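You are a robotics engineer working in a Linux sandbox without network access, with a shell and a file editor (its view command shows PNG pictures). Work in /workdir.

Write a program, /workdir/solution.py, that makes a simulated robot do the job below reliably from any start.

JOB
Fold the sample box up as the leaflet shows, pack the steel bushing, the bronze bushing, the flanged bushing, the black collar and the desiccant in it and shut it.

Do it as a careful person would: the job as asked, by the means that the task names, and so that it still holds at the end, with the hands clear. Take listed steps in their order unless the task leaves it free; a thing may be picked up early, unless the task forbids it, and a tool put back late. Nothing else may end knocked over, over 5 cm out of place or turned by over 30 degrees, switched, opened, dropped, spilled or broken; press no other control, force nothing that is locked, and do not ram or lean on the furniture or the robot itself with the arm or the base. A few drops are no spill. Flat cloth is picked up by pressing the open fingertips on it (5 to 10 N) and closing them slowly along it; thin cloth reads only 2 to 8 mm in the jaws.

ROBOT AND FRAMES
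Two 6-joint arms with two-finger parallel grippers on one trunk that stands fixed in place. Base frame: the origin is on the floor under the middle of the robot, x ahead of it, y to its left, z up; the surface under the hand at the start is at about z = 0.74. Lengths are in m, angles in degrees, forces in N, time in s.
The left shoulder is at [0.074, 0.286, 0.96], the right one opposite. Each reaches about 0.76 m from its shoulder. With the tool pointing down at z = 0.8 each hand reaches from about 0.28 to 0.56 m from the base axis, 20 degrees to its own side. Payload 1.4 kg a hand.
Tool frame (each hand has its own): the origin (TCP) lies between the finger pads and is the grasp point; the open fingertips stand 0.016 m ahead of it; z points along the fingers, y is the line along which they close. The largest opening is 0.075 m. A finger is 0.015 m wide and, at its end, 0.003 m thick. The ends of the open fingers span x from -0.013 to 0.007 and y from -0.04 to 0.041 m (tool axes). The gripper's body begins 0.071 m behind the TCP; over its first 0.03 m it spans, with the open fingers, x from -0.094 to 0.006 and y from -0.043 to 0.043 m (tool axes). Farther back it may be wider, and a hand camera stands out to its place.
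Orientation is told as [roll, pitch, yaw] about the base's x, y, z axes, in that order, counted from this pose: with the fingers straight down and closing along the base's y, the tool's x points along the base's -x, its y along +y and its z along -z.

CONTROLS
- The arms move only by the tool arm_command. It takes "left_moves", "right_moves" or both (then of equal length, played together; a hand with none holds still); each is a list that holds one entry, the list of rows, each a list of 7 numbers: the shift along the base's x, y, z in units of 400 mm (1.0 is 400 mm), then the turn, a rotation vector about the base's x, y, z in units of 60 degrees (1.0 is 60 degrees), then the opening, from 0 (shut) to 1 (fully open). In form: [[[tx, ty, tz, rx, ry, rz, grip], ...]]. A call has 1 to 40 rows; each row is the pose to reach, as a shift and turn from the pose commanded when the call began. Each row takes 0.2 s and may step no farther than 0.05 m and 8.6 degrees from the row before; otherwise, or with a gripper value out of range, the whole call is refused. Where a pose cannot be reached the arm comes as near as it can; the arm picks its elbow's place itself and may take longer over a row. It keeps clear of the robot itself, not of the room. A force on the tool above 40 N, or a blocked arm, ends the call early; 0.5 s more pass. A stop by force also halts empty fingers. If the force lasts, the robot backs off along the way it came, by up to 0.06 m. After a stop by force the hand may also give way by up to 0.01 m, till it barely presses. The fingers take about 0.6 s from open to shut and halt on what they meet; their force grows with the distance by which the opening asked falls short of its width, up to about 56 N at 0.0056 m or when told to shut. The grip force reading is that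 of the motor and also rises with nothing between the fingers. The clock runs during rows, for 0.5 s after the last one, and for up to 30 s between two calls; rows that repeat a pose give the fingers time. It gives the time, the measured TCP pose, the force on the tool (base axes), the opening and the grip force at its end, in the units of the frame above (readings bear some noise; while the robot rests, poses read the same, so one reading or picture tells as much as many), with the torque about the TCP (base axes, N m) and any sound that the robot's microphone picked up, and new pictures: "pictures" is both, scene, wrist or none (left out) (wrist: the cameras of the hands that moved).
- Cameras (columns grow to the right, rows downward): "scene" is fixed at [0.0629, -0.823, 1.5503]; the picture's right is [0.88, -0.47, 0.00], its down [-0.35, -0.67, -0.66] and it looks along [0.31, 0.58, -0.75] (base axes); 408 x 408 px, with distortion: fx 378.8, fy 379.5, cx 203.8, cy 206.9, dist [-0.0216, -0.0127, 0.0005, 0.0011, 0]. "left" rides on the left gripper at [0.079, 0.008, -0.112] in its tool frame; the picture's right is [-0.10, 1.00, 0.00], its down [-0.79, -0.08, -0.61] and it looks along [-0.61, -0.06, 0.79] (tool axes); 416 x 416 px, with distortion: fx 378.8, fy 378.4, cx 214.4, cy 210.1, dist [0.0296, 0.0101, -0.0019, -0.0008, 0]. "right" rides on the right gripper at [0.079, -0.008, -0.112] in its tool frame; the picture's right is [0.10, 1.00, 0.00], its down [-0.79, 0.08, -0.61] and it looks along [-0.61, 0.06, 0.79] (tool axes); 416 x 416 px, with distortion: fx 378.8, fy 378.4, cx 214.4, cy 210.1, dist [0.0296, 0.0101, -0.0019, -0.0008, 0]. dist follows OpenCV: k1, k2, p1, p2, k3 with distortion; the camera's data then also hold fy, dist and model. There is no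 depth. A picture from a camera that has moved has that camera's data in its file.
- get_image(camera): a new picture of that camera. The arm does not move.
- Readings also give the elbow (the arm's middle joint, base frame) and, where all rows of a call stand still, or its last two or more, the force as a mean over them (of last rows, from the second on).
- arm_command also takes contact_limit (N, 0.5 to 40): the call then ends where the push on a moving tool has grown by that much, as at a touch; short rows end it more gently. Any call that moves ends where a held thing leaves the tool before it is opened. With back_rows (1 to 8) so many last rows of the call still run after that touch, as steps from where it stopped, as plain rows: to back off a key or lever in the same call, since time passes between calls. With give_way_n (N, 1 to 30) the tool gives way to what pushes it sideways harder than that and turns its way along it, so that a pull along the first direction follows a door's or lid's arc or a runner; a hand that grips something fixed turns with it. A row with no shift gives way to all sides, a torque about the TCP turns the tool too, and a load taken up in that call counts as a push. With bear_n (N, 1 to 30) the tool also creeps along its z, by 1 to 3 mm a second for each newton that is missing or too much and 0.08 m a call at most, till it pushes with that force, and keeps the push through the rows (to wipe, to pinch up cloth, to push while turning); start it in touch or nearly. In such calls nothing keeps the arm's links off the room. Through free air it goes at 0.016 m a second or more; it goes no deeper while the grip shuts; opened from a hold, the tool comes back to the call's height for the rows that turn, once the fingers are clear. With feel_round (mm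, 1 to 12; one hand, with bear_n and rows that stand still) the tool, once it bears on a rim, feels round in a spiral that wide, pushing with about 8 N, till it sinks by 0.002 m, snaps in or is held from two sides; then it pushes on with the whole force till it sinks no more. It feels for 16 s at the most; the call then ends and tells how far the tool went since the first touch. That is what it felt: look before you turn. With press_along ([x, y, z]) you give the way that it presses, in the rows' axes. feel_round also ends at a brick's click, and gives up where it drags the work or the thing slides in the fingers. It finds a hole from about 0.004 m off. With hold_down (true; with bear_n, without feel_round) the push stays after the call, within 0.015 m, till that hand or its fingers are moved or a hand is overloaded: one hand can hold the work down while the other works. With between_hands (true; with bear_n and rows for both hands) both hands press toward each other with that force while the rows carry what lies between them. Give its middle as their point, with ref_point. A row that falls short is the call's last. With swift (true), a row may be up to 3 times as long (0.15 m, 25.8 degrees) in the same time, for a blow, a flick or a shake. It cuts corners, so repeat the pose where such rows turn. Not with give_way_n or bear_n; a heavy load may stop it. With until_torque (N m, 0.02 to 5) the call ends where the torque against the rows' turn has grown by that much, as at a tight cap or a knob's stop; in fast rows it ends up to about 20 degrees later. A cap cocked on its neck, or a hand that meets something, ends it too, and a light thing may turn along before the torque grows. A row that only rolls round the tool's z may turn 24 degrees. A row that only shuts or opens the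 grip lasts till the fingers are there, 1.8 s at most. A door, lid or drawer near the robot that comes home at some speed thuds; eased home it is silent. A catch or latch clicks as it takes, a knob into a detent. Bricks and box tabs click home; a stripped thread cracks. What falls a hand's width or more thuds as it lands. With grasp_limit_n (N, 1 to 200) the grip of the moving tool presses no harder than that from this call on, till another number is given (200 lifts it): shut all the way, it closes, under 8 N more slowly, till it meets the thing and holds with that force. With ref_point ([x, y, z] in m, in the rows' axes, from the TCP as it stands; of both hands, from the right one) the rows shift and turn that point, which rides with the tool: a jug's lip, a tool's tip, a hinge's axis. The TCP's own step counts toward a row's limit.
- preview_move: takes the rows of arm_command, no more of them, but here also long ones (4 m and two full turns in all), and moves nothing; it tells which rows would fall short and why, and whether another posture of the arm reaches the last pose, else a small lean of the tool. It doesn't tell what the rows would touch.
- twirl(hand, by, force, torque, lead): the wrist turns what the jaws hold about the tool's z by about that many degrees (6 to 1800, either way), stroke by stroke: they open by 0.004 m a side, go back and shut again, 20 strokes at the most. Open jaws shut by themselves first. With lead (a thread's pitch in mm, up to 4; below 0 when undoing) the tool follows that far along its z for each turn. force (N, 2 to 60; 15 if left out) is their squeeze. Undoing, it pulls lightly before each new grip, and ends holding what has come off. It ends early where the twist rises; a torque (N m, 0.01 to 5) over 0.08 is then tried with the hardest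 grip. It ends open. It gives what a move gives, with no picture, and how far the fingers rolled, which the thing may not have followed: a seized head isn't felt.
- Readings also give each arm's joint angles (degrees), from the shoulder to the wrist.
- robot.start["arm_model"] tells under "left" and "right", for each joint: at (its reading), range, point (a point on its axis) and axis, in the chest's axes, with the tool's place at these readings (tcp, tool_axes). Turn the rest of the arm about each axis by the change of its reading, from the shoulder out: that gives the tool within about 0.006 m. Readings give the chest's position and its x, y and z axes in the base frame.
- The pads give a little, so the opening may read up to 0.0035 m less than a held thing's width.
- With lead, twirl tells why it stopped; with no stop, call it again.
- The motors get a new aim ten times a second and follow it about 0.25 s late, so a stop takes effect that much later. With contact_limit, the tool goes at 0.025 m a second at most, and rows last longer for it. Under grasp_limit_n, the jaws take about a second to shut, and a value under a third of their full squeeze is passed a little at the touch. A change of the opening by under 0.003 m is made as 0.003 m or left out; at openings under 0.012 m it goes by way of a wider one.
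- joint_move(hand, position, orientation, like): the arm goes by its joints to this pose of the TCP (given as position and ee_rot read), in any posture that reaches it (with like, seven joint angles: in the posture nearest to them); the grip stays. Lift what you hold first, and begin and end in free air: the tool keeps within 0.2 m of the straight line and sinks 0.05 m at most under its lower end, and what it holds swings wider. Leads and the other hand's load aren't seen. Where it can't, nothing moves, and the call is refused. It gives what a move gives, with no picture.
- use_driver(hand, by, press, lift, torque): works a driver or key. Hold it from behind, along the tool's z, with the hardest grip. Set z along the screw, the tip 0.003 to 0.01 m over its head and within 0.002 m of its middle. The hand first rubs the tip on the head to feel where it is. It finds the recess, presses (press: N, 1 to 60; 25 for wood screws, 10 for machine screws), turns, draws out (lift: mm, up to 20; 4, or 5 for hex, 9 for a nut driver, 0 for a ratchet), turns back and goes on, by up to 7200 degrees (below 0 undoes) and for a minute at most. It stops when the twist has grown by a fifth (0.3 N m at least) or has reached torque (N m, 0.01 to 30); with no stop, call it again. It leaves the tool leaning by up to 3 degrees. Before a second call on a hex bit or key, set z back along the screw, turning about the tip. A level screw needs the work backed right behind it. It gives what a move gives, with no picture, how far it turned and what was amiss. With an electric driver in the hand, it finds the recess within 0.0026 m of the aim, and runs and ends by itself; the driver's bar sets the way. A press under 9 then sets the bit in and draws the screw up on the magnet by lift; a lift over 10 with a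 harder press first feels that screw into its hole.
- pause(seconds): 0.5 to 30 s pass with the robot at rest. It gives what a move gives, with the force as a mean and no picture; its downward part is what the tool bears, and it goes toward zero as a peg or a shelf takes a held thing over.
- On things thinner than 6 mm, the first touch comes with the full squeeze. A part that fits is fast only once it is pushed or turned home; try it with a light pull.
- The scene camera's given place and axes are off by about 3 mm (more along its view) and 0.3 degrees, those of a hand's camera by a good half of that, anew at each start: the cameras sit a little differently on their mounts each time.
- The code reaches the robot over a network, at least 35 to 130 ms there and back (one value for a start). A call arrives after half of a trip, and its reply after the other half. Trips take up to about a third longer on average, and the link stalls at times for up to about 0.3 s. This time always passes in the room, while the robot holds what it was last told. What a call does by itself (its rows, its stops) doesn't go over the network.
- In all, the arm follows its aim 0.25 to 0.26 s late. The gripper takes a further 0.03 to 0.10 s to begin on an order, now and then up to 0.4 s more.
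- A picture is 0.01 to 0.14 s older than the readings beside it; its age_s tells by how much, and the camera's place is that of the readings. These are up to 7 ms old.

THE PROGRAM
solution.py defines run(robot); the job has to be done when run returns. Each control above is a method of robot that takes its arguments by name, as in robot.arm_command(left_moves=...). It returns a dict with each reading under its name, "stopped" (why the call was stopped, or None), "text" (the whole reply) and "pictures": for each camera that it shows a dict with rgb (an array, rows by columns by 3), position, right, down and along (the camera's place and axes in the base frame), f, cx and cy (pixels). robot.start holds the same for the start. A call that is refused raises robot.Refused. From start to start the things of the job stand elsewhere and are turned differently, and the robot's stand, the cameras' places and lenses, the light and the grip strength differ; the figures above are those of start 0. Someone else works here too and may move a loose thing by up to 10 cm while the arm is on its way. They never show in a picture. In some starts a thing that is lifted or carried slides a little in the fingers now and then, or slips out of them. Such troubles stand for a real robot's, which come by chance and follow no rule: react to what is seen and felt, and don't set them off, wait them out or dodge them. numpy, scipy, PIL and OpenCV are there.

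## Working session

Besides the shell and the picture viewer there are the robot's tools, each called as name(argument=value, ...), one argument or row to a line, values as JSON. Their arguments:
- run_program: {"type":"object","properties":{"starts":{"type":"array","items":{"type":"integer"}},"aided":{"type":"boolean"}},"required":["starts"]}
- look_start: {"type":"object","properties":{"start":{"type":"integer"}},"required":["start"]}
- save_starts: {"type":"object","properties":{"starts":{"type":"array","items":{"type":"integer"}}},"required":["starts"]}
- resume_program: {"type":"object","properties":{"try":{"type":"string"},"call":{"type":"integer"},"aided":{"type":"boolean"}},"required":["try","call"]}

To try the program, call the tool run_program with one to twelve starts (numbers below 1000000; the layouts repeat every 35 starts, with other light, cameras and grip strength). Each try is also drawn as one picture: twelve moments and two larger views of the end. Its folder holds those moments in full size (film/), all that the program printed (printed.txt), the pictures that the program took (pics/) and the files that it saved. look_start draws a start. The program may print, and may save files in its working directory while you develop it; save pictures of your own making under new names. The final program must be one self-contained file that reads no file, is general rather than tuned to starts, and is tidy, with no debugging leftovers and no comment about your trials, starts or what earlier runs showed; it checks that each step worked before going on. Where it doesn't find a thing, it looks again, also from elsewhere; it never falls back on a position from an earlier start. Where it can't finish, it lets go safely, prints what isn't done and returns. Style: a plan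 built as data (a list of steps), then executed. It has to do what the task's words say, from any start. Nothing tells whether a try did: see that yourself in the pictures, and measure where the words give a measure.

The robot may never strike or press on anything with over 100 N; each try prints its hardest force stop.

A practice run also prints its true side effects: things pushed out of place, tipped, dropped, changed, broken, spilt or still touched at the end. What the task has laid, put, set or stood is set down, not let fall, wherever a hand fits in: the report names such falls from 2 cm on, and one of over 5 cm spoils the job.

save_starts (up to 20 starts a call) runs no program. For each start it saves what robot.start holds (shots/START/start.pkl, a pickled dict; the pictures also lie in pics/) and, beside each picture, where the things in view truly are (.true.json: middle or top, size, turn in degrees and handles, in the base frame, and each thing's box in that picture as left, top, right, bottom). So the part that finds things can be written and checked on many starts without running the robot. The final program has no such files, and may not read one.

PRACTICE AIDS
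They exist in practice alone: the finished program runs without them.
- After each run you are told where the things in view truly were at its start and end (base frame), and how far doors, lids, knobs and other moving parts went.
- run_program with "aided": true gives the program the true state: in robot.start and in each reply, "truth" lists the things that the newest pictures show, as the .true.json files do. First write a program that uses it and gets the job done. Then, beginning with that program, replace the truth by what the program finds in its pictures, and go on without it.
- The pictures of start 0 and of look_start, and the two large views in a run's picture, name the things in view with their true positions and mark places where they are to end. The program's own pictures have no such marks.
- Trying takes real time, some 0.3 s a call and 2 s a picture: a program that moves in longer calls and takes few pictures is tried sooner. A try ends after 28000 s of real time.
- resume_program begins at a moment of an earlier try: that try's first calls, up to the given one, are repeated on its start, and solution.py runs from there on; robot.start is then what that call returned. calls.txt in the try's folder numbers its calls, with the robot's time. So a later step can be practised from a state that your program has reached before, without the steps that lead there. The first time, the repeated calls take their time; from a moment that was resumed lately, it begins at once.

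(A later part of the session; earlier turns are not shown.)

```bash
cd /workdir && cat p4_job.py p5_fold.py
```

```text
# ---------------------------------------------------------------- the work place

PARK = {'left': np.array([0.27, 0.33, 0.93]), 'right': np.array([0.30, -0.42, 0.93])}
CAMERA = np.array([0.079, 0, -0.128])                  # from the fingertips, in tool axes
SIGHTLINE = np.array([-sin(24), 0, cos(24)])           # through the part of a hand's picture that its fingers leave clear
FARTHEST_LOOK = 0.5                                    # keeps a looking hand off the leaflet's stand


@functools.lru_cache
def hand_points(width):
    """Points on the surface of a hand, in tool axes from between the fingertips."""
    heights, backs, thicknesses = np.transpose(FINGER)
    points = [(x, s * (width / 2 + y), -h) for h in (0, 8, 16, 24, 34, 44, 54, 66, 78) for s in (-1, 1)
              for x in np.linspace(6, np.interp(h, heights, backs), 2 + h // 12) for y in (0, np.interp(h, heights, thicknesses))]
    points += [(x, y, z) for x in np.linspace(-94, 6, 9) for y in np.linspace(-43, 43, 8) for z in (-87, -117)]
    points += [(x, y, z) for x in (62, 76, 90, 105) for y in (-24, -8, 8, 24) for z in (-118, -138, -160)]
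    return np.array(points) * MM


class Job:
    """The robot's hands and what is known of the box and the parts."""

    def __init__(self, robot):
        self.robot, self.box, self.parts, self.doubts, self.heard = robot, Box(), {}, {}, ''
        self.hands = {name: Hand(self, name) for name in PARK}
        self.left, self.right = self.hands.values()
        self.arms = {name: hand.arm for name, hand in self.hands.items()}
        self.sight = Sight(self.arms, self.box)
        self.first_views = {name: View(name, picture, self.arms) for name, picture in robot.start['pictures'].items()}
        self.table_from, self.packed = 0., []

    def take(self, reply):
        for arm in self.arms.values():
            arm.read(reply)
        self.heard += str(reply.get('heard', ''))
        return reply

    def view(self, name):
        return View(name, self.robot.get_image(camera=name)['pictures'][name], self.arms)

    def other(self, hand):
        return self.left if hand is self.right else self.right

    def park(self, hand):
        if np.linalg.norm(hand.arm.pose()[0] - PARK[hand.name]) > 0.04:
            hand.travel(dict(p=PARK[hand.name], R=DOWN), height=85)

    def alone(self, hand):
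        self.park(self.other(hand))
        return hand

    def room(self, w, width, skip=None):
        """How far (mm, up to 50) a hand at this way point stays from the box's panels and the parts."""
        points, gaps = w['p'] + hand_points(round(width)) @ w['R'].T, [50.]
        for name, (R, t) in self.box.frames().items():
            if name != 'base':
                local = (points - t) @ R
                gaps.append(np.linalg.norm(local - np.clip(local, SLABS[name].min(0), SLABS[name].max(0)), axis=1).min() / MM)
        for name, xy in self.parts.items():
            if name != skip:
                beside = np.linalg.norm(points[:, :2] - xy, axis=1) / MM - PARTS[name].diameter / 2
                over = (points[:, 2] - TABLE) / MM - PARTS[name].height - CARD
                gaps.append(np.hypot(np.maximum(beside, 0), np.maximum(over, 0)).min())
        return min(gaps)

    def viewpoints(self, hand, target, distance):
        """The poses in reach from which the hand's camera has the target in clear view."""
        tcp, tool = self.other(hand).arm.chain(self.other(hand).arm.q)[:2]
        for swing, tilt in [(s, t) for t in (0, 22) for s in (0, 50, -50, 95, -95)] + [(0, -18), (0, 36)]:
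            R = facing(hand.arm.bearing(target) + swing, tilt)
            w = dict(p=target - R @ (distance * SIGHTLINE + CAMERA), R=R, grip=OPEN)
            apart = min(np.linalg.norm(w['p'] - R[:, 2] * a - tcp + tool[:, 2] * b) for a in (0, 0.1, 0.2) for b in (0, 0.1, 0.2))
            if w['p'][0] < FARTHEST_LOOK and w['p'][2] > TABLE + 0.055 and apart > 0.19:
                if self.room(w, OPEN) > 20 and hand.arm.reach([w]):
                    yield w

    def view_from(self, hand, w):
        hand.travel(dict(w, rows=2))
        return self.view(hand.name)

    def telling_views(self, hand, count, distances=(0.25,)):
        """Pictures of the box from where they tell the most."""
        panels = ['base', *list(self.doubts)[:2]] if self.doubts else ['base', 'top', 'lid', 'near side', 'far side']
        corners = dict(zip(PANELS, self.box.corners()))
        poses = [w for name in panels for d in distances for w in self.viewpoints(hand, corners[name].mean(0), d)]
        if not poses:
            raise Trouble(f'the {hand.name} hand cannot look at the box')
        imagined = [copy.copy(self.first_views[hand.name]) for _ in poses]
        for view, w in zip(imagined, poses):
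            view.q = hand.arm.posture(w) - hand.arm.offset
        return [self.view_from(hand, poses[k]) for k in self.sight.best_views(imagined, count)]

    def expect(self, shift, spin, hinges=None):
        """Notes what a move should do: the box may slip (mm, degrees), and hinges end at (angle, lowest, highest)."""
        for name, (angle, low, high) in (hinges or {}).items():
            self.box.angle[name], self.doubts[name] = angle, (low, high)
        self.sight.loosen(shift, spin, {name: (high - low) / 4 for name, (_, low, high) in (hinges or {}).items()})

    def digest(self, views):
        """Takes in pictures of the box, unless they don't show it near where it was."""
        state, cov = self.sight.get(), self.sight.cov.copy()
        if self.sight.update(views, self.doubts) < 0.2:
            return True
        self.sight.set(state)
        self.sight.cov = cov
        return False

    def search(self, hand, swing=48):
        """Looks for the box all over the table: with the scene camera, and if that isn't enough with a hand's too."""
        views, spots = [self.view('scene')], [np.array([0.44, y, TABLE]) for y in (-0.2, -0.4, 0)]
        while self.sight.find_box(views, swing) < 0.4:
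            if not spots:
                raise Trouble('the box is not to be seen')
            views += [self.view_from(hand, w) for w in list(self.viewpoints(hand, spots.pop(0), 0.34))[:2]]
        self.sight.loosen(20, 6)
        self.sight.update(views)

    def look(self, hand, count=2):
        """Measures where the box is and how far its hinges are folded."""
        if not self.digest(self.telling_views(hand, count)):
            self.search(hand)
            if not self.digest(self.telling_views(hand, count + 1)):
                raise Trouble('the box does not look as it should')
        self.doubts = {}

    def arrive(self, hand, pose, height=60):
        """Brings the hand to pose(), which goes with the box, and makes sure from there that the box is still in place."""
        for _ in range(3):
            w = pose()
            hand.travel(w, height, settle=1)
            self.sight.loosen(1, 0.3)
            if not self.digest([self.view(hand.name)]):
                self.search(hand)
                self.look(hand)
            elif np.linalg.norm(pose()['p'] - w['p']) < 8 * MM:
                return hand.move(pose())
        raise Trouble('the box does not stay where it was seen')

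    def spot_parts(self, views, names, floor=TABLE):
        """The places of those of the named parts that the pictures show, in the box or outside it as floor tells."""
        spots = []
        for view in views:
            self.sight.place(view)
            ray = view.tool @ SIGHTLINE
            reach = (floor - view.p[2]) / ray[2]
            for score, name, xy in view.rings(view.p + ray * reach, 0.6 * reach, floor):
                inside = (np.abs(self.box.local([*xy, TABLE])[:2]) < (95, 80)).all()
                if name in names and inside == (floor > TABLE):
                    near = [spot for spot in spots if np.linalg.norm(next(iter(spot.values()))[1] - xy) < 0.02]
                    spots += [] if near else [{}]
                    spot = (near or spots[-1:])[0]
                    spot[name] = max(spot.get(name, (0, xy)), (score, xy), key=lambda entry: entry[0])
        scores = np.array([[spot.get(name, (0,))[0] for spot in spots] for name in names]).reshape(len(names), -1)
        pairs = zip(*linear_sum_assignment(scores, maximize=True))
        return {names[i]: spots[j][names[i]][1] for i, j in pairs if scores[i, j] > 0.42}

    def survey(self):
        """Looks over the table till all parts that are not yet packed are found."""
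        names, views, found = [name for name in PARTS if name not in self.packed], [], {}
        tour = [(self.left, x, y) for x, y in ((0.42, 0.2), (0.42, 0), (0.6, 0.02), (0.62, 0.24), (0.48, 0.38), (0.3, 0.12), (0.32, 0.36))]
        tour += [(self.right, x, y) for x, y in ((0.4, -0.05), (0.6, -0.1), (0.55, -0.3), (0.3, -0.2))]
        for hand, x, y in tour:
            w = next(self.viewpoints(self.alone(hand), np.array([x, y, TABLE]), 0.33), None)
            if w:
                views.append(self.view_from(hand, w))
                found = self.spot_parts(views, names)
            if len(found) == len(names) and len(views) > 3:
                break
        self.parts = {**{name: self.parts[name] for name in self.packed}, **found}

    def let_go(self):
        """Opens both hands and takes them clear of the work."""
        for hand in self.hands.values():
            if self.room(hand.here(), hand.arm.width) < 20 or hand.arm.pose()[0][2] < TABLE + 0.05:
                with contextlib.suppress(Trouble, self.robot.Refused):
                    hand.arm.forget(hand.arm.aim)
                    hand.persist(dict(grip=min(OPEN, hand.arm.width + 16), rows=4, rough=True))
                    hand.persist(above(drawn_back(hand.here(), 45), 15, rough=True))
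        for hand in self.hands.values():
            with contextlib.suppress(Trouble, self.robot.Refused):
                self.park(hand)


# ---------------------------------------------------------------- finding and placing the blank

FLAT_Y, WALLED_Y = -0.29, -0.23                        # the box's place for the right hand alone, and for both hands
FAR_X = 0.39                                           # as far out as lets the hand round the box's far side


def find_blank(job):
    for hand in job.hands.values():
        hand.anchor()
    job.park(job.left)
    job.park(job.right)
    job.search(job.right, 180)
    job.table_from = min(corners[:, 0].min() for corners in job.box.corners())


def calibrate(job, name):
    """Learns from pictures of the blank how far the hand truly is from where it is read."""
    hand = job.alone(job.hands[name])
    views = job.telling_views(hand, 8, (0.22, 0.31))
    job.sight.find_fingertips(views)
    job.expect(1, 0.3)
    if not job.digest(views):
        job.search(hand)
        raise Trouble(f'the {name} camera does not find the blank')


def drag(job, goal):
    """Slides the flat blank toward the goal under the open fingertips, and turns it square."""
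    hand, box = job.right, job.box
    on = lambda spot: dict(p=box.at(*spot, CARD), R=box.R @ DOWN, grip=OPEN)
    spot = hand.choose([(-20, -50), (-40, -70), (-45, -120), (-45, -180)], lambda s: [above(on(s), 60), on(s)])[0]
    job.arrive(hand, lambda: above(on(spot), 30))
    way, spin = 1.1 * (goal + np.array([*spot, CARD]) * MM - on(spot)['p']), -1.12 * box.yaw
    end = dict(p=on(spot)['p'] + way, R=turn(Z, box.yaw + spin) @ DOWN)
    hand.move(above(on(spot), 6), settle=1)
    hand.move(on(spot), dict(push=-12 * Z, at=0, rows=2), dict(push=-12 * Z + 6 * unit(way)), end, step=0.012, twist=3)
    hand.move(dict(push=NONE), above(end, 90))
    job.expect(4 + 0.1 * np.linalg.norm(goal - box.origin) / MM, 1.5 + 0.15 * abs(spin))
    box.origin, box.yaw = goal, 0.
    job.digest([job.view('scene')])


def slide(job, goal):
    """Slides the box to the goal by its raised far side."""
    hand, box, wall = job.right, job.box, Crease(job, 'far side')
    grasp = lambda z: wall.free(26 * cos(wall.start), z, 0, grip=36)
    moved = lambda w: dict(p=goal + box.local(w['p']) * MM, R=box.R.T @ w['R'])
    wall.choose(lambda: [grasp(70), grasp(26), moved(grasp(27)), moved(grasp(70))])
    job.arrive(hand, lambda: grasp(64))
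    hand.move(grasp(26))
    hand.pinch(25, 1, 7, 'far side')
    hand.move(moved(grasp(27)), step=0.015, twist=3, settle=1)
    hand.jaws(30)
    hand.move(moved(grasp(80)))
    box.origin, box.yaw = goal, 0.
    job.expect(4, 2, {'far side': (wall.start, wall.start - 4, wall.start + 4)})


def place_box(job, side, y):
    """Brings the box square to where the hand can work on that side of it with the table under its fingers."""
    x = FAR_X if side == 'far' else np.clip(job.table_from + 0.11, FAR_X, 0.425)
    low, high = (x - 0.014, x + 0.012) if side == 'far' else (x - 0.01, 0.438)
    for _ in range(6):
        if low < job.box.origin[0] < high and abs(job.box.origin[1] - y) < 0.016 and abs(job.box.yaw) < 5:
            return
        job.alone(job.right)
        (slide if job.box.angle['far side'] > 70 else drag)(job, np.array([x, y, TABLE]))
        job.look(job.right)
    raise Trouble('the box does not slide into place')


# ---------------------------------------------------------------- folding panels up from the table

# name: a point of the hinge, the length from there (mm), the angle at which it must come to rest, and the side it is worked from
CREASES = {
    'far side': ((96.5, 0), 47.3, 79, 'far'),
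    'near side': ((-96.5, 0), 47.3, 79, 'near'),
    'inner': ((-18, 132), 49.5, 70, 'far'),
    'far wing': ((91.9, -219), 38.1, 79, 'far'),
    'near wing': ((-91.9, -219), 38.1, 79, 'near'),
    'flap': ((-20, -281.5), 38.5, 78, 'near'),
}


class Crease:
    """The right hand across a hinge. x runs outward from the hinge and z up, in mm; roll leans the hand inward."""

    def __init__(self, job, name):
        self.job, self.hand, self.box, self.name = job, job.right, job.box, name
        self.hinge, self.length = CREASES[name][:2]
        self.out = np.array([*PANELS[name][2], 0.])
        self.start = max(0., self.box.angle[name] + (self.box.angle['top'] if name == 'inner' else 0))
        self.camera, self.pitch = 1, 0

    def free(self, x, z, roll, **more):
        """The middle between the fingertips at x, z."""
        down, side = self.out * sin(roll) - Z * cos(roll), np.cross(self.out, Z) * self.camera
        R = self.box.R @ np.array([side, np.cross(down, side), down]).T @ turn(Y, self.pitch)
        p = self.box.at([*self.hinge, z + 5.5 * abs(sin(self.pitch))] + self.out * x)
        return {'p': p, 'R': R, 'push': NONE, **more}

    def planted(self, inset, roll, width, press=0, **more):
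        """The inner fingertip presses on the card, inset from the hinge."""
        x, z = -inset + width / 2 * cos(roll), CARD + width / 2 * sin(roll)
        return self.free(x, z, roll, **{'push': -press * Z, 'at': self.camera * width / 2, **more})

    def choose(self, poses):
        """Settles which way round the hand stands and how it leans along the hinge; gives how many poses are in reach."""
        def stood(stance):
            self.pitch, self.camera = stance
            return poses()
        (self.pitch, self.camera), n = self.hand.choose([(p, c) for p in (0, 8, -8, 16, -16) for c in (1, -1)], stood)
        return n

    def expect(self, angle, high):
        top = {'top': (angle / 16 + 1, 0, 8)} if self.name == 'inner' else {}
        self.job.expect(7, 1.5, {self.name: (angle, 0, high), **top})

    def prise(self, inset=7, press=24):
        """One fingertip holds the card down by the hinge; the other squeezes the panel's edge and levers it up."""
        hand, L, start = self.hand, self.length, self.start
        touch = (L * cos(start) + inset) * cos(3) - (L * sin(start) - CARD) * sin(3)
        wide = lambda up: above(self.planted(inset, -3, touch + 7, grip=touch + 7), up)

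        def lifted(angle):
            edge = np.array([inset + L * cos(angle), L * sin(angle) - CARD - L * sin(start)])
            push = -press * (Z + 0.15 * self.box.R @ self.out)
            return self.planted(inset, angle_of(*edge), np.linalg.norm(edge), push=push, rows=4)

        angles = start + np.arange(14, 45, 6)
        n = self.choose(lambda: [wide(60), wide(0)] + [lifted(a) for a in angles]) - 2
        self.job.arrive(hand, lambda: wide(18))
        hand.move(wide(10), settle=2)
        self.expect(17, 33)
        hand.move(dict(wide(2), rows=3), dict(push=-press * Z, at=self.camera * touch / 4, rows=3))
        hand.persist(dict(p=self.planted(inset, -3, touch)['p'], grip=L - 5, rows=3), dict(rows=2), grasp_limit_n=14)
        for angle in angles[:max(n, 2)]:
            hand.persist(lifted(angle), dict(rows=12))
            if hand.arm.width < L - 4.2:
                break
        hand.persist(self.planted(inset, 8, OPEN, press, grip=OPEN, ramp=True, rows=5), dict(push=NONE, rows=2),
                     above(self.planted(inset, 0, OPEN), 60))

    def bend(self):
        """The jaws close over the raised edge while the hand rises, which stands the panel up; leaning on sets the crease."""
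        hand, L, start = self.hand, self.length, self.start
        bite = min(L * 0.45, L * sin(start))
        radius, deep = L - bite - 2, bite > 12
        gap = lambda a: min(L, (bite + CARD * cos(a)) * cos(a) / sin(a) + CARD * sin(a))
        rise = lambda a: self.free(L * cos(a) - gap(a) / 2, L * sin(a) - bite + 1.5, 0 if a > 30 else -2,
                                   push=-(7 if a < 45 else 3) * Z, at=0)
        over = lambda up: above(rise(start), up, push=NONE, grip=min(OPEN, gap(start) + 24))
        lean = lambda a: self.free(-radius * sin(a), radius * cos(a), a)
        rolls = np.arange(3, 55, 3) if deep else []
        self.choose(lambda: [over(60), over(0), rise(90)] + [lean(a) for a in rolls[:15]])
        rolls = rolls[:hand.arm.reach([rise(90)] + [lean(a) for a in rolls]) - 1]
        self.job.arrive(hand, lambda: over(bite + 12))
        hand.move(dict(over(0), rows=3), settle=1)
        self.expect(*((83, 88) if deep else (26, 45)))
        hand.persist(dict(rise(start), rows=2), dict(grip=0, rows=5), grasp_limit_n=40)
        for angle in np.linspace(start, 90 if deep else 50, 5)[1:]:
            hand.persist(dict(rise(angle), rows=3))
        if len(rolls):
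            hand.persist(*[lean(a) for a in rolls])
            if rolls[-1] < 52:
                self.sink(rolls[-1], bite, radius)
        hand.wait(10)
        hand.persist(*[lean(a) for a in rolls[::-2]], lean(-5) if deep else {})
        hand.persist(dict(grip=50, push=NONE, rows=3), self.free(10, 75, 0))

    def sink(self, roll, bite, radius):
        """Where the hand can lean no farther, the outer finger presses the panel on in loosened jaws."""
        def sunk(angle, press):
            half = bite * sin(angle - 90 - roll) / 2
            return self.free(radius * cos(angle) - half * cos(roll), radius * sin(angle) + 1.5 - half * sin(roll), roll,
                             push=-press * Z, at=0, rows=4)
        self.hand.persist(sunk(90 + roll, 4), sunk(max(130, 90 + roll), 7), sunk(142, 10), grasp_limit_n=6)


def fold_up(job, name, y):
    goal, side = CREASES[name][2:]
    for _ in range(9):
        if Crease(job, name).start > goal:
            return
        place_box(job, side, y)
        crease = Crease(job, name)
        job.alone(job.right)
        if crease.length * sin(crease.start) < 4.6:
            crease.prise()
        else:
            crease.bend()
        job.look(job.right)
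    raise Trouble(f'the {name} does not stay up')


def fold_ear(job, side, end):
    """Pinches an ear and turns it in, while bearing on the base's other corner so that the blank cannot spin."""
    hand, box, name = job.alone(job.right), job.box, f'{side} {end} ear'
    sx, sy = (-1 if side == 'near' else 1), (1 if end == 'front' else -1)

    def pose(angle, press=0, lean=88):
        p, R = box.on(name, sx * 122, sy * (113 + 5 * sx), **{name.replace(' ', '_'): angle, f'{side}_side': lean})
        camera = unit(R[:, 1] * [1, 1, 0]) * sx * sy
        moment = np.cross(box.at(sx * 96.5, -sy * 81.6, 0) - p, -press * Z)
        return dict(p=p, R=np.array([camera, np.cross(-Z, camera), -Z]).T, push=-press * Z, at=0, moment=moment)

    for _ in range(3):
        if box.angle[name] > 72:
            return
        place_box(job, side, FLAT_Y)
        start, lean = box.angle[name], box.angle[f'{side} side']
        job.arrive(hand, lambda: above(pose(start, 0, lean), 35, grip=40))
        hand.move(pose(start, 0, lean), settle=1)
        way = [pose(angle, 5) for angle in np.arange(start, 141, 5)]
        way = way[:max(1, hand.arm.reach(way))]
        job.expect(5, 2.5, {name: (82, 0, 88), f'{side} side': (84, 78, 88)})
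        hand.pinch(56, 1, 7, name)
        hand.move(dict(way[0], rows=4), *way)
        hand.wait(10)
        hand.move(*way[:-12:-1])
        hand.persist(dict(push=NONE, moment=NONE, rows=3), dict(grip=24, rows=4), above(hand.here(), 55))
        job.look(hand)
    raise Trouble(f'the {name} does not stay in')
```

```bash
cd /workdir && cat p6_shut.py p7_pack.py
```

```text
# ---------------------------------------------------------------- the front wall and its lock

class Straddle:
    """Poses of the left hand across the front wall, by its outer fingertip's y and z (mm); a roll below zero leans it outward."""

    def __init__(self, job, x):
        self.box, self.x = job.box, x
        self.pitch = job.left.choose((25, 30, 35, 40), self.extremes)[0]

    def extremes(self, pitch):
        self.pitch = pitch
        return [self((83, 24), 0, 9), self((84, 36), 0, 36), self((120, 70), 0, 30)]

    def __call__(self, outer, roll, width, force=(0, 0), **more):
        middle = np.array(outer) - width / 2 * np.array([cos(roll), sin(roll)])
        pitch = np.interp(roll, [-50, 0], [12, self.pitch])
        R = self.box.R @ turn(X, roll) @ turn(Y, -pitch) @ DOWN
        w = dict(p=self.box.at(self.x, *middle), R=R, grip=width, ramp=True, push=self.box.R @ [0, *force], at=0)
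        return drawn_back(w, 5.5 * sin(pitch), **more)


def hold_base(job):
    """The right hand bears on the base, leaning away from the front wall."""
    hand, box = job.right, job.box
    on = lambda: dict(p=box.at(-18, -55, CARD + 2), R=box.R @ turn(X, 30) @ DOWN, grip=0)
    if not hand.arm.push.any():
        hand.travel(drawn_back(on(), 70))
        hand.move(above(on(), 8), settle=1)
        hand.move(on(), dict(push=-18 * Z, at=0, rows=3))


def raise_front(job):
    """The left hand lifts the front wall by the inner wall, far enough for a finger to get under it afterwards."""
    hand, box = job.left, job.box
    for _ in range(3):
        if box.angle['front'] > 10:
            return
        if not job.right.arm.push.any():
            place_box(job, 'far', WALLED_Y)
            hold_base(job)
        span, start, top, inner = Straddle(job, -45), box.angle['front'], box.angle['top'], box.angle['inner']

        def held(front, slope, force=0, **more):
            spot = box.local(box.on('inner', 0, 158, front=front, top=top, inner=slope - front - top)[0])[1:]
            return span(spot, max(0, slope - 90), 0, force * np.array([-sin(front), cos(front)]), ramp=False, **more)

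        job.arrive(hand, lambda: above(held(start, start + top + inner), 40, grip=34), height=85)
        hand.move(held(start, start + top + inner, grip=34), settle=1)
        job.expect(2, 1, {'front': (17, 0, 30), 'inner': (inner - 3, 45, 85)})
        hand.pinch(40, 1, 8, 'inner wall')
        hand.persist(*[held(a, 90 + a / 5, min(3.5, a / 4)) for a in np.arange(start, 41, 4)])
        hand.wait(6)
        hand.persist(held(28, 97), held(17, 95))
        hand.jaws(30)
        hand.move(above(held(17, 90, grip=30), 45))
        job.look(hand)
    raise Trouble('the front wall does not stay up')


def roll_in(job, span):
    """The outer finger pushes the front wall upright; the inner one then folds the inner wall down over the ears."""
    hand, box, start = job.left, job.box, job.box.angle['front']

    def under(front, force=0, off=0):
        p, R = box.on('front', 0, 81.6 + np.interp(front, [30, 88], [38, 36]), -off, front=front)
        return span(box.local(p)[1:], -55, 72, force * (R[:, 2] @ box.R)[1:])

    if start < 30:
        entry = lambda: [span((150, 5), -55, 72), span((122, 7), -55, 72, rows=4)]
    else:
        entry = lambda: [under(start, 0, 6)]
    hand.travel(drawn_back(entry()[0], 50), height=100, settle=1)
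    hand.move(entry()[0], settle=1)
    job.expect(3, 2, {'front': (89, 30, 90), 'top': (88, 0, 90), 'inner': (91, 70, 110)})
    hand.persist(*entry()[1:], *[under(a, 4 * (a - 30) / 58) for a in np.linspace(max(start, 33), 88, 9)])
    for outer, roll, width, force, squeeze in (
            ((84.5, 37), -55, 42, (-4, 0), 15), ((84.5, 36), -25, 38, (-2, -1.2), 15), ((84, 36), 0, 36, (-0.5, -2.5), 15),
            ((83.5, 26), 0, 32, (0, -6), 15), ((83, 24), 0, 0, (0, -6), 15), ((83, 24), 0, 0, (0, -6), 40)):
        hand.persist(span(outer, roll, max(width, 9), force, rows=8, grip=width), dict(rows=5), grasp_limit_n=squeeze)
    if not 6 < hand.arm.width < 14:
        raise Trouble('the inner wall does not fold down')


def on_wall_top(box, x, z):
    return dict(p=box.at(x, 77, z), R=box.R @ turn(X, 10) @ turn(Z, 90) @ DOWN, grip=0)


def lock_front(job):
    """Rolls the inner wall in, then presses on the wall's top while the left jaws work the tabs into their slots."""
    left, right, box = job.left, job.right, job.box
    if not right.arm.push.any():
        place_box(job, 'far', WALLED_Y)
        hold_base(job)
    job.heard = ''
    roll_in(job, Straddle(job, -55))
    right.persist(dict(push=NONE, rows=2))
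    right.travel(on_wall_top(box, 76, 70), height=85, settle=1)
    left.persist(dict(rows=3), grasp_limit_n=8)
    right.move(on_wall_top(box, 76, 55), settle=1)
    right.persist(dict(on_wall_top(box, 76, 51), push=-18 * Z, at=0, rows=6), dict(rows=5))
    for press in (18, 20, 24, 28, 28):
        clicked = 'click' in job.heard
        right.persist(dict(push=-press * Z, rows=4), dict(rows=3))
        for width in (13, 0, 13):
            left.persist(dict(grip=width, push=NONE, rows=8), grasp_limit_n=12 if clicked else 30)
        if clicked and press > 26:
            break
    right.persist(dict(push=NONE, rows=3), on_wall_top(box, 76, 80), dict(p=box.at(40, -80, 110)))
    left.jaws(40)
    left.persist(drawn_back(left.here(), 60))
    job.alone(right)
    if 'click' in job.heard:
        job.expect(3, 2, {f'{side} {name}': (89, 86, 91) for side in ('near', 'far') for name in ('side', 'front ear')})
    job.look(right, 3)
    if box.angle['front'] < 80:
        raise Trouble('the inner wall does not lock')


# ---------------------------------------------------------------- the lid

def pin_base(job):
    """The left hand bears on the base, reaching in over the front wall."""
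    hand, p = job.left, job.box.at(-25, -10, CARD + 2)
    for tilt in (20, 26, 32, 38):
        for swing in (0, -15, 15, -30):
            w = above(dict(p=p, R=facing(hand.arm.bearing(p) + swing, tilt), grip=0), 5 * sin(tilt))
            if hand.arm.reach([above(w, 70), w]) == 2 and job.room(w, 0) > 8:
                hand.travel(above(w, 8), height=75, settle=1)
                return hand.move(w, dict(push=-18 * Z, at=0, rows=3))
    raise Trouble('the left hand does not reach into the box')


def raise_back(job):
    """Creases the back wall by the far wing, while the box is empty and can be held down from inside."""
    hand, left, box = job.right, job.left, job.box

    def held(back, pitch, force=0, wing=88):
        p = box.on('far wing', 104, -171, back=back, lid=0, far_wing=wing)[0]
        R = box.R @ turn(X, 35 - back) @ turn(Y, -pitch) @ turn(Z, 90) @ DOWN
        return dict(p=p, R=R, push=force * box.frames(back=back, lid=0)['lid'][0][:, 2], at=0)

    for _ in range(3):
        if box.angle['back'] > 28:
            return
        place_box(job, 'far', WALLED_Y)
        start = max(0, box.angle['back'])
        arc = lambda pitch: [held(a, pitch, min(2, a / 8)) for a in np.arange(start, 89, 4)]
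        pitch, n = hand.choose((0, 10, 20, -10), lambda pitch: [drawn_back(held(start, pitch), 50)] + arc(pitch))
        job.arrive(hand, lambda: drawn_back(held(start, pitch), 45, grip=30))
        pin_base(job)
        hand.move(held(start, pitch), settle=1)
        job.expect(3, 1.5, {'back': (38, 0, 55), 'lid': (1, -5, 8), 'top': (85, 78, 90), 'inner': (95, 90, 102)})
        hand.pinch(50, 1, 7, 'far wing')
        way = arc(pitch)[:max(1, n - 1)]
        hand.persist(*way)
        hand.wait(10)
        hand.persist(*way[:12:-1], held(46, pitch))
        hand.jaws(30)
        hand.move(drawn_back(held(46, pitch), 45))
        home = unit((left.arm.points[0] - left.here()['p']) * [1, 1, 0])
        left.persist(dict(push=NONE, rows=2), dict(p=left.here()['p'] + 0.06 * Z + 0.03 * home),
                     dict(p=left.here()['p'] + 0.07 * Z + 0.17 * home))
        job.look(job.alone(hand))
    raise Trouble('the back wall does not stay up')


def on_lid(box, back, lid, s, off, roll, force=0, **more):
    """The right hand's shut tip at the lid's outside, s mm from its hinge."""
    p, R = box.on('lid', -20, -128.8 - s, -off, back=back, lid=lid)
    return dict(p=p, R=box.R @ turn(X, roll) @ DOWN, push=force * R[:, 2], at=0, grip=0, **more)


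def close_lid(job):
    """The right hand pushes the lid over. The left holds the front wall, and its inner finger guides the flap in."""
    left, right, box = job.left, job.right, job.box
    if box.angle['lid'] > 80:
        return
    job.look(job.alone(right))
    back, lid, span = box.angle['back'], box.angle['lid'], Straddle(job, -30)
    horn = lambda roll, width=12: span((73 + width * cos(roll), 43 + width * sin(roll)), roll, width, ramp=False)
    right.travel(on_lid(box, back, lid, 175, 35, 10), height=120)
    right.move(on_lid(box, back, lid, 150, 35, 22, rough=True), on_lid(box, back, lid, 120, 22, 30, rough=True))
    left.travel(above(span((92, 35), -32, 32), 35), height=85, settle=1)
    left.move(span((92, 35), -32, 32), settle=1)
    left.move(dict(horn(-32), rows=4), settle=1)
    left.pinch(6, 7, 22, 'front wall')
    job.expect(8, 4, {'lid': (91, 20, 93), 'back': (90, 45, 91), 'flap': (89, 83, 95)})
    right.persist(*[on_lid(box, max(b, back), a, 110, 2, 34, force, rows=4, rough=True) for b, a, force in
                    ((50, 4, 0.5), (65, 8, 1), (80, 10, 1.5), (88, 20, 2), (89, 35, 2)) if b + a > back + lid + 5])
    right.persist(on_lid(box, 89, 50, 105, 2, 31, 2, rows=4), on_lid(box, 89, 62, 105, 2, 28, 2, rows=4))
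    left.persist(dict(horn(-17), grip=0, rows=6))
    right.persist(*[on_lid(box, 89, a, 100, 2, 25, 2.5, rows=4) for a in (68, 74, 80, 84)])
    seated = box.local(right.arm.pose()[0])[2] < 72
    left.jaws(20)
    left.persist(drawn_back(left.here(), 45), span((135, 90), -35, 20))
    if seated:
        right.persist(on_lid(box, 90, 90, 105, 2, 15, 3, rows=4), on_lid(box, 90, 90, 105, 2, 15, 7, rows=4))
        right.wait(8)
    right.persist(dict(push=NONE, rows=3), on_lid(box, 85, 80 if seated else 20, 105, 50, 15, rows=8))
    job.look(job.alone(right), 3)
    if box.angle['lid'] < 85:
        raise Trouble('the lid does not stay shut')


def press_home(job):
    """Presses the front wall's top level again, since raising the back wall lifts it a little."""
    hand, box = job.alone(job.right), job.box
    job.arrive(hand, lambda: on_wall_top(box, 0, 75))
    hand.move(on_wall_top(box, 0, 56), settle=1)
    hand.persist(dict(on_wall_top(box, 0, 51), push=-22 * Z, at=0, rows=6), dict(rows=10))
    hand.persist(dict(push=NONE, rows=3), on_wall_top(box, 0, 90))
    job.expect(2, 1, {'lid': (91, 20, 93), 'front': (89, 45, 91)})
    job.look(hand)
    if min(box.angle['lid'], box.angle['front']) < 83:
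        raise Trouble('the box has come open')


# ---------------------------------------------------------------- packing

def grasp(job, hand, name, xy, tilt, spare, floor=0, headings=None):
    """The best way for a hand, tilted so far, to stand round a part at xy with spare mm in the jaws; None if there is none."""
    part, best = PARTS[name], (3, None)
    ahead = 4 if tilt < 45 else -2
    for heading in headings or hand.arm.bearing(xy) + np.array([0, 15, -15, 30, -30, 50, -50, 70, -70, 90, -90]):
        z = floor + 6 + (part.diameter - part.waist) / 4 + 5.5 * sin(tilt) + ahead * cos(tilt) + max(0, tilt - 44)
        w = drawn_back(dict(p=np.array([*xy, TABLE + z * MM]), R=facing(heading, tilt), push=NONE), -ahead)
        if hand.arm.reach([above(w, 65 if floor else 32), w]) == 2:
            room = min(10, job.room(w, part.diameter + spare, name))
            best = max(best, (room, w), key=lambda entry: entry[0])
            if room == 10:
                break
    return best[1]


def in_the_way(job, xy):
    """Whether a part there would meet the box's front or the left hand at work on it."""
    return FAR_X - 0.13 < xy[0] < FAR_X + 0.14 and xy[1] < WALLED_Y + (0.22 if xy[0] < FAR_X + 0.02 else 0.19)


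def free_spots(job, name, spots):
    """Those of the spots that leave room round a part, the roomiest first."""
    room = lambda xy: min([np.linalg.norm(xy - other) for n, other in job.parts.items() if n != name] + [0.12])
    return sorted((xy for xy in np.array(spots) if room(xy) > 0.07), key=lambda xy: -room(xy))


def plan_carry(job, name, goals, hands, floor=0):
    """A hand, how it takes the part, and how it sets it down at the first of the goals that it can; or None."""
    headings = [job.box.yaw + swing for swing in (0, 15, -15)] if floor else None
    for tilt in (0, 10, 20) if floor else (0, 10, 20, 30, 38, 44, 48):
        for hand in hands:
            pick = grasp(job, hand, name, job.parts[name], tilt, 24)
            for goal in goals if pick else []:
                place = grasp(job, hand, name, goal, tilt, 9 if floor else 20, floor, headings)
                if place:
                    return hand, pick, place, goal
    return None


def carry(job, name, hand, pick, place, goal, floor=0):
    """Takes a part to the goal. Gives whether it is seen to stand there; else its place is known anew or not at all."""
    part, xy, height = PARTS[name], job.parts[name], 72 if floor else 42
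    job.alone(hand).travel(above(pick, 32, grip=part.diameter + 24), height=42, settle=1)
    seen = job.spot_parts([job.view(hand.name)], [name]).get(name)
    if seen is None or np.linalg.norm(seen - xy) > 0.015:
        del job.parts[name]
        return False
    pick = dict(pick, p=pick['p'] + [*(seen - xy), 0])
    hand.move(above(pick, 20), dict(pick, rows=3), settle=1)
    del job.parts[name]
    try:
        hand.pinch(40, part.waist - 5, part.waist + 4, name)
        hand.travel(above(place, height - (place['p'][2] - TABLE) / MM), height, settle=1)
        hand.move(above(place, 8), settle=1)
    except Trouble:
        if hand.arm.width > part.waist - 5 and np.linalg.norm(hand.arm.pose()[0] - pick['p']) > 0.01:
            hand.travel(pick, height)
        hand.jaws(part.diameter + 8)
        hand.move(above(hand.here(), 50, rough=True))
        return False
    hand.persist(dict(place, push=-1.5 * Z, at=0, rows=3))
    hand.jaws(part.waist + (9 if floor else 20))
    hand.persist(above(place, 62 if floor else 40, rough=True, rows=4))
    seen = job.spot_parts([job.view(hand.name)], [name], TABLE + floor * MM).get(name)
    if seen is not None:
        job.parts[name] = seen
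    return seen is not None and np.linalg.norm(seen - goal) < 0.02


def clear_the_way(job):
    """Finds the parts, and sets aside those that stand where the box's front is to be worked on."""
    spots = [(x, y) for y in np.arange(0.04, 0.3, 0.04) for x in np.arange(0.32, 0.55, 0.04)]
    job.survey()
    for name in PARTS:
        for _ in range(3):
            if name in job.parts and in_the_way(job, job.parts[name]):
                plan = plan_carry(job, name, free_spots(job, name, spots), [job.left])
                if plan and not carry(job, name, *plan):
                    job.survey()


def look_inside(job):
    """Notes which parts stand in the box."""
    hand, box = job.alone(job.right), job.box
    poses = list(job.viewpoints(hand, box.at(0, 0, 20), 0.25))
    inside = job.spot_parts([job.view_from(hand, w) for w in poses[:3]], list(PARTS), TABLE + CARD * MM)
    job.parts = {**{name: xy for name, xy in job.parts.items() if name not in job.packed}, **inside}
    job.packed = list(inside)


def pack(job, name):
    """The right hand puts the part in its place; a part beyond its reach is first set down nearer."""
    relay = [(x, y) for x in np.arange(0.36, 0.47, 0.025) for y in np.arange(-0.06, 0.07, 0.025) if np.hypot(x - 0.06, y + 0.3) < 0.47]
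    for _ in range(7):
        if name not in job.parts:
            look_inside(job)
        if name in job.packed:
            return
        if name not in job.parts:
            job.survey()
        if name not in job.parts:
            raise Trouble(f'the {name} is not to be seen')
        slots = [job.box.at(*part.slot, 0)[:2] for part in (PARTS[name], *PARTS.values())]
        slots = [xy for xy in slots if all(np.linalg.norm(xy - job.parts[n]) > 0.046 for n in job.packed)]
        plan = plan_carry(job, name, slots, [job.right], CARD)
        if plan:
            if carry(job, name, *plan, CARD):
                return job.packed.append(name)
            job.parts.pop(name, None)
            continue
        plan = plan_carry(job, name, free_spots(job, name, relay), [job.left, job.right])
        if not plan:
            raise Trouble(f'the {name} is out of reach')
        carry(job, name, *plan)
    raise Trouble(f'the {name} does not get into the box')


def check_contents(job):
    look_inside(job)
    for name in PARTS:
        if name not in job.packed:
            pack(job, name)


def clear_hands(job):
    job.park(job.left)
    job.park(job.right)


# ---------------------------------------------------------------- the plan

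PLAN = [
    ('find the blank', find_blank),
    ('calibrate the right hand', calibrate, 'right'),
    ('square the blank', place_box, 'far', FLAT_Y),
    ('calibrate the left hand', calibrate, 'left'),
    ('find the parts', clear_the_way),
    *[(f'fold up the {side} side', fold_up, f'{side} side', FLAT_Y) for side in ('far', 'near')],
    *[(f'fold in the {side} {end} ear', fold_ear, side, end) for side in ('near', 'far') for end in ('back', 'front')],
    ('crease the inner wall', fold_up, 'inner', FLAT_Y),
    ('raise the front wall', raise_front),
    ('roll in and lock the inner wall', lock_front),
    *[(f'fold up the {name}', fold_up, name, WALLED_Y) for name in ('near wing', 'flap', 'far wing')],
    ('raise the back wall', raise_back),
    *[(f'pack the {name}', pack, name) for name in PARTS],
    ('check the contents', check_contents),
    ('shut the lid', close_lid),
    ('press the front wall home', press_home),
    ('take the hands clear', clear_hands),
]


def attempt(job, step, arguments, tries=3):
    """Does a step; after a trouble it lets go, looks at the box and begins the step anew. Gives the last trouble, if it fails."""
    trouble = None
    for _ in range(tries):
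        try:
            if trouble and step not in (find_blank, calibrate):
                job.expect(8, 3)
                job.look(job.right, 3)
            return step(job, *arguments)
        except (Trouble, job.robot.Refused) as error:
            trouble = error
            job.let_go()
    return trouble


def run(robot):
    job = Job(robot)
    for number, (_, step, *arguments) in enumerate(PLAN):
        trouble = attempt(job, step, arguments)
        if trouble:
            print(f'Stopped: {trouble}. Not done: ' + '; '.join(entry[0] for entry in PLAN[number:]) + '.')
            return
```

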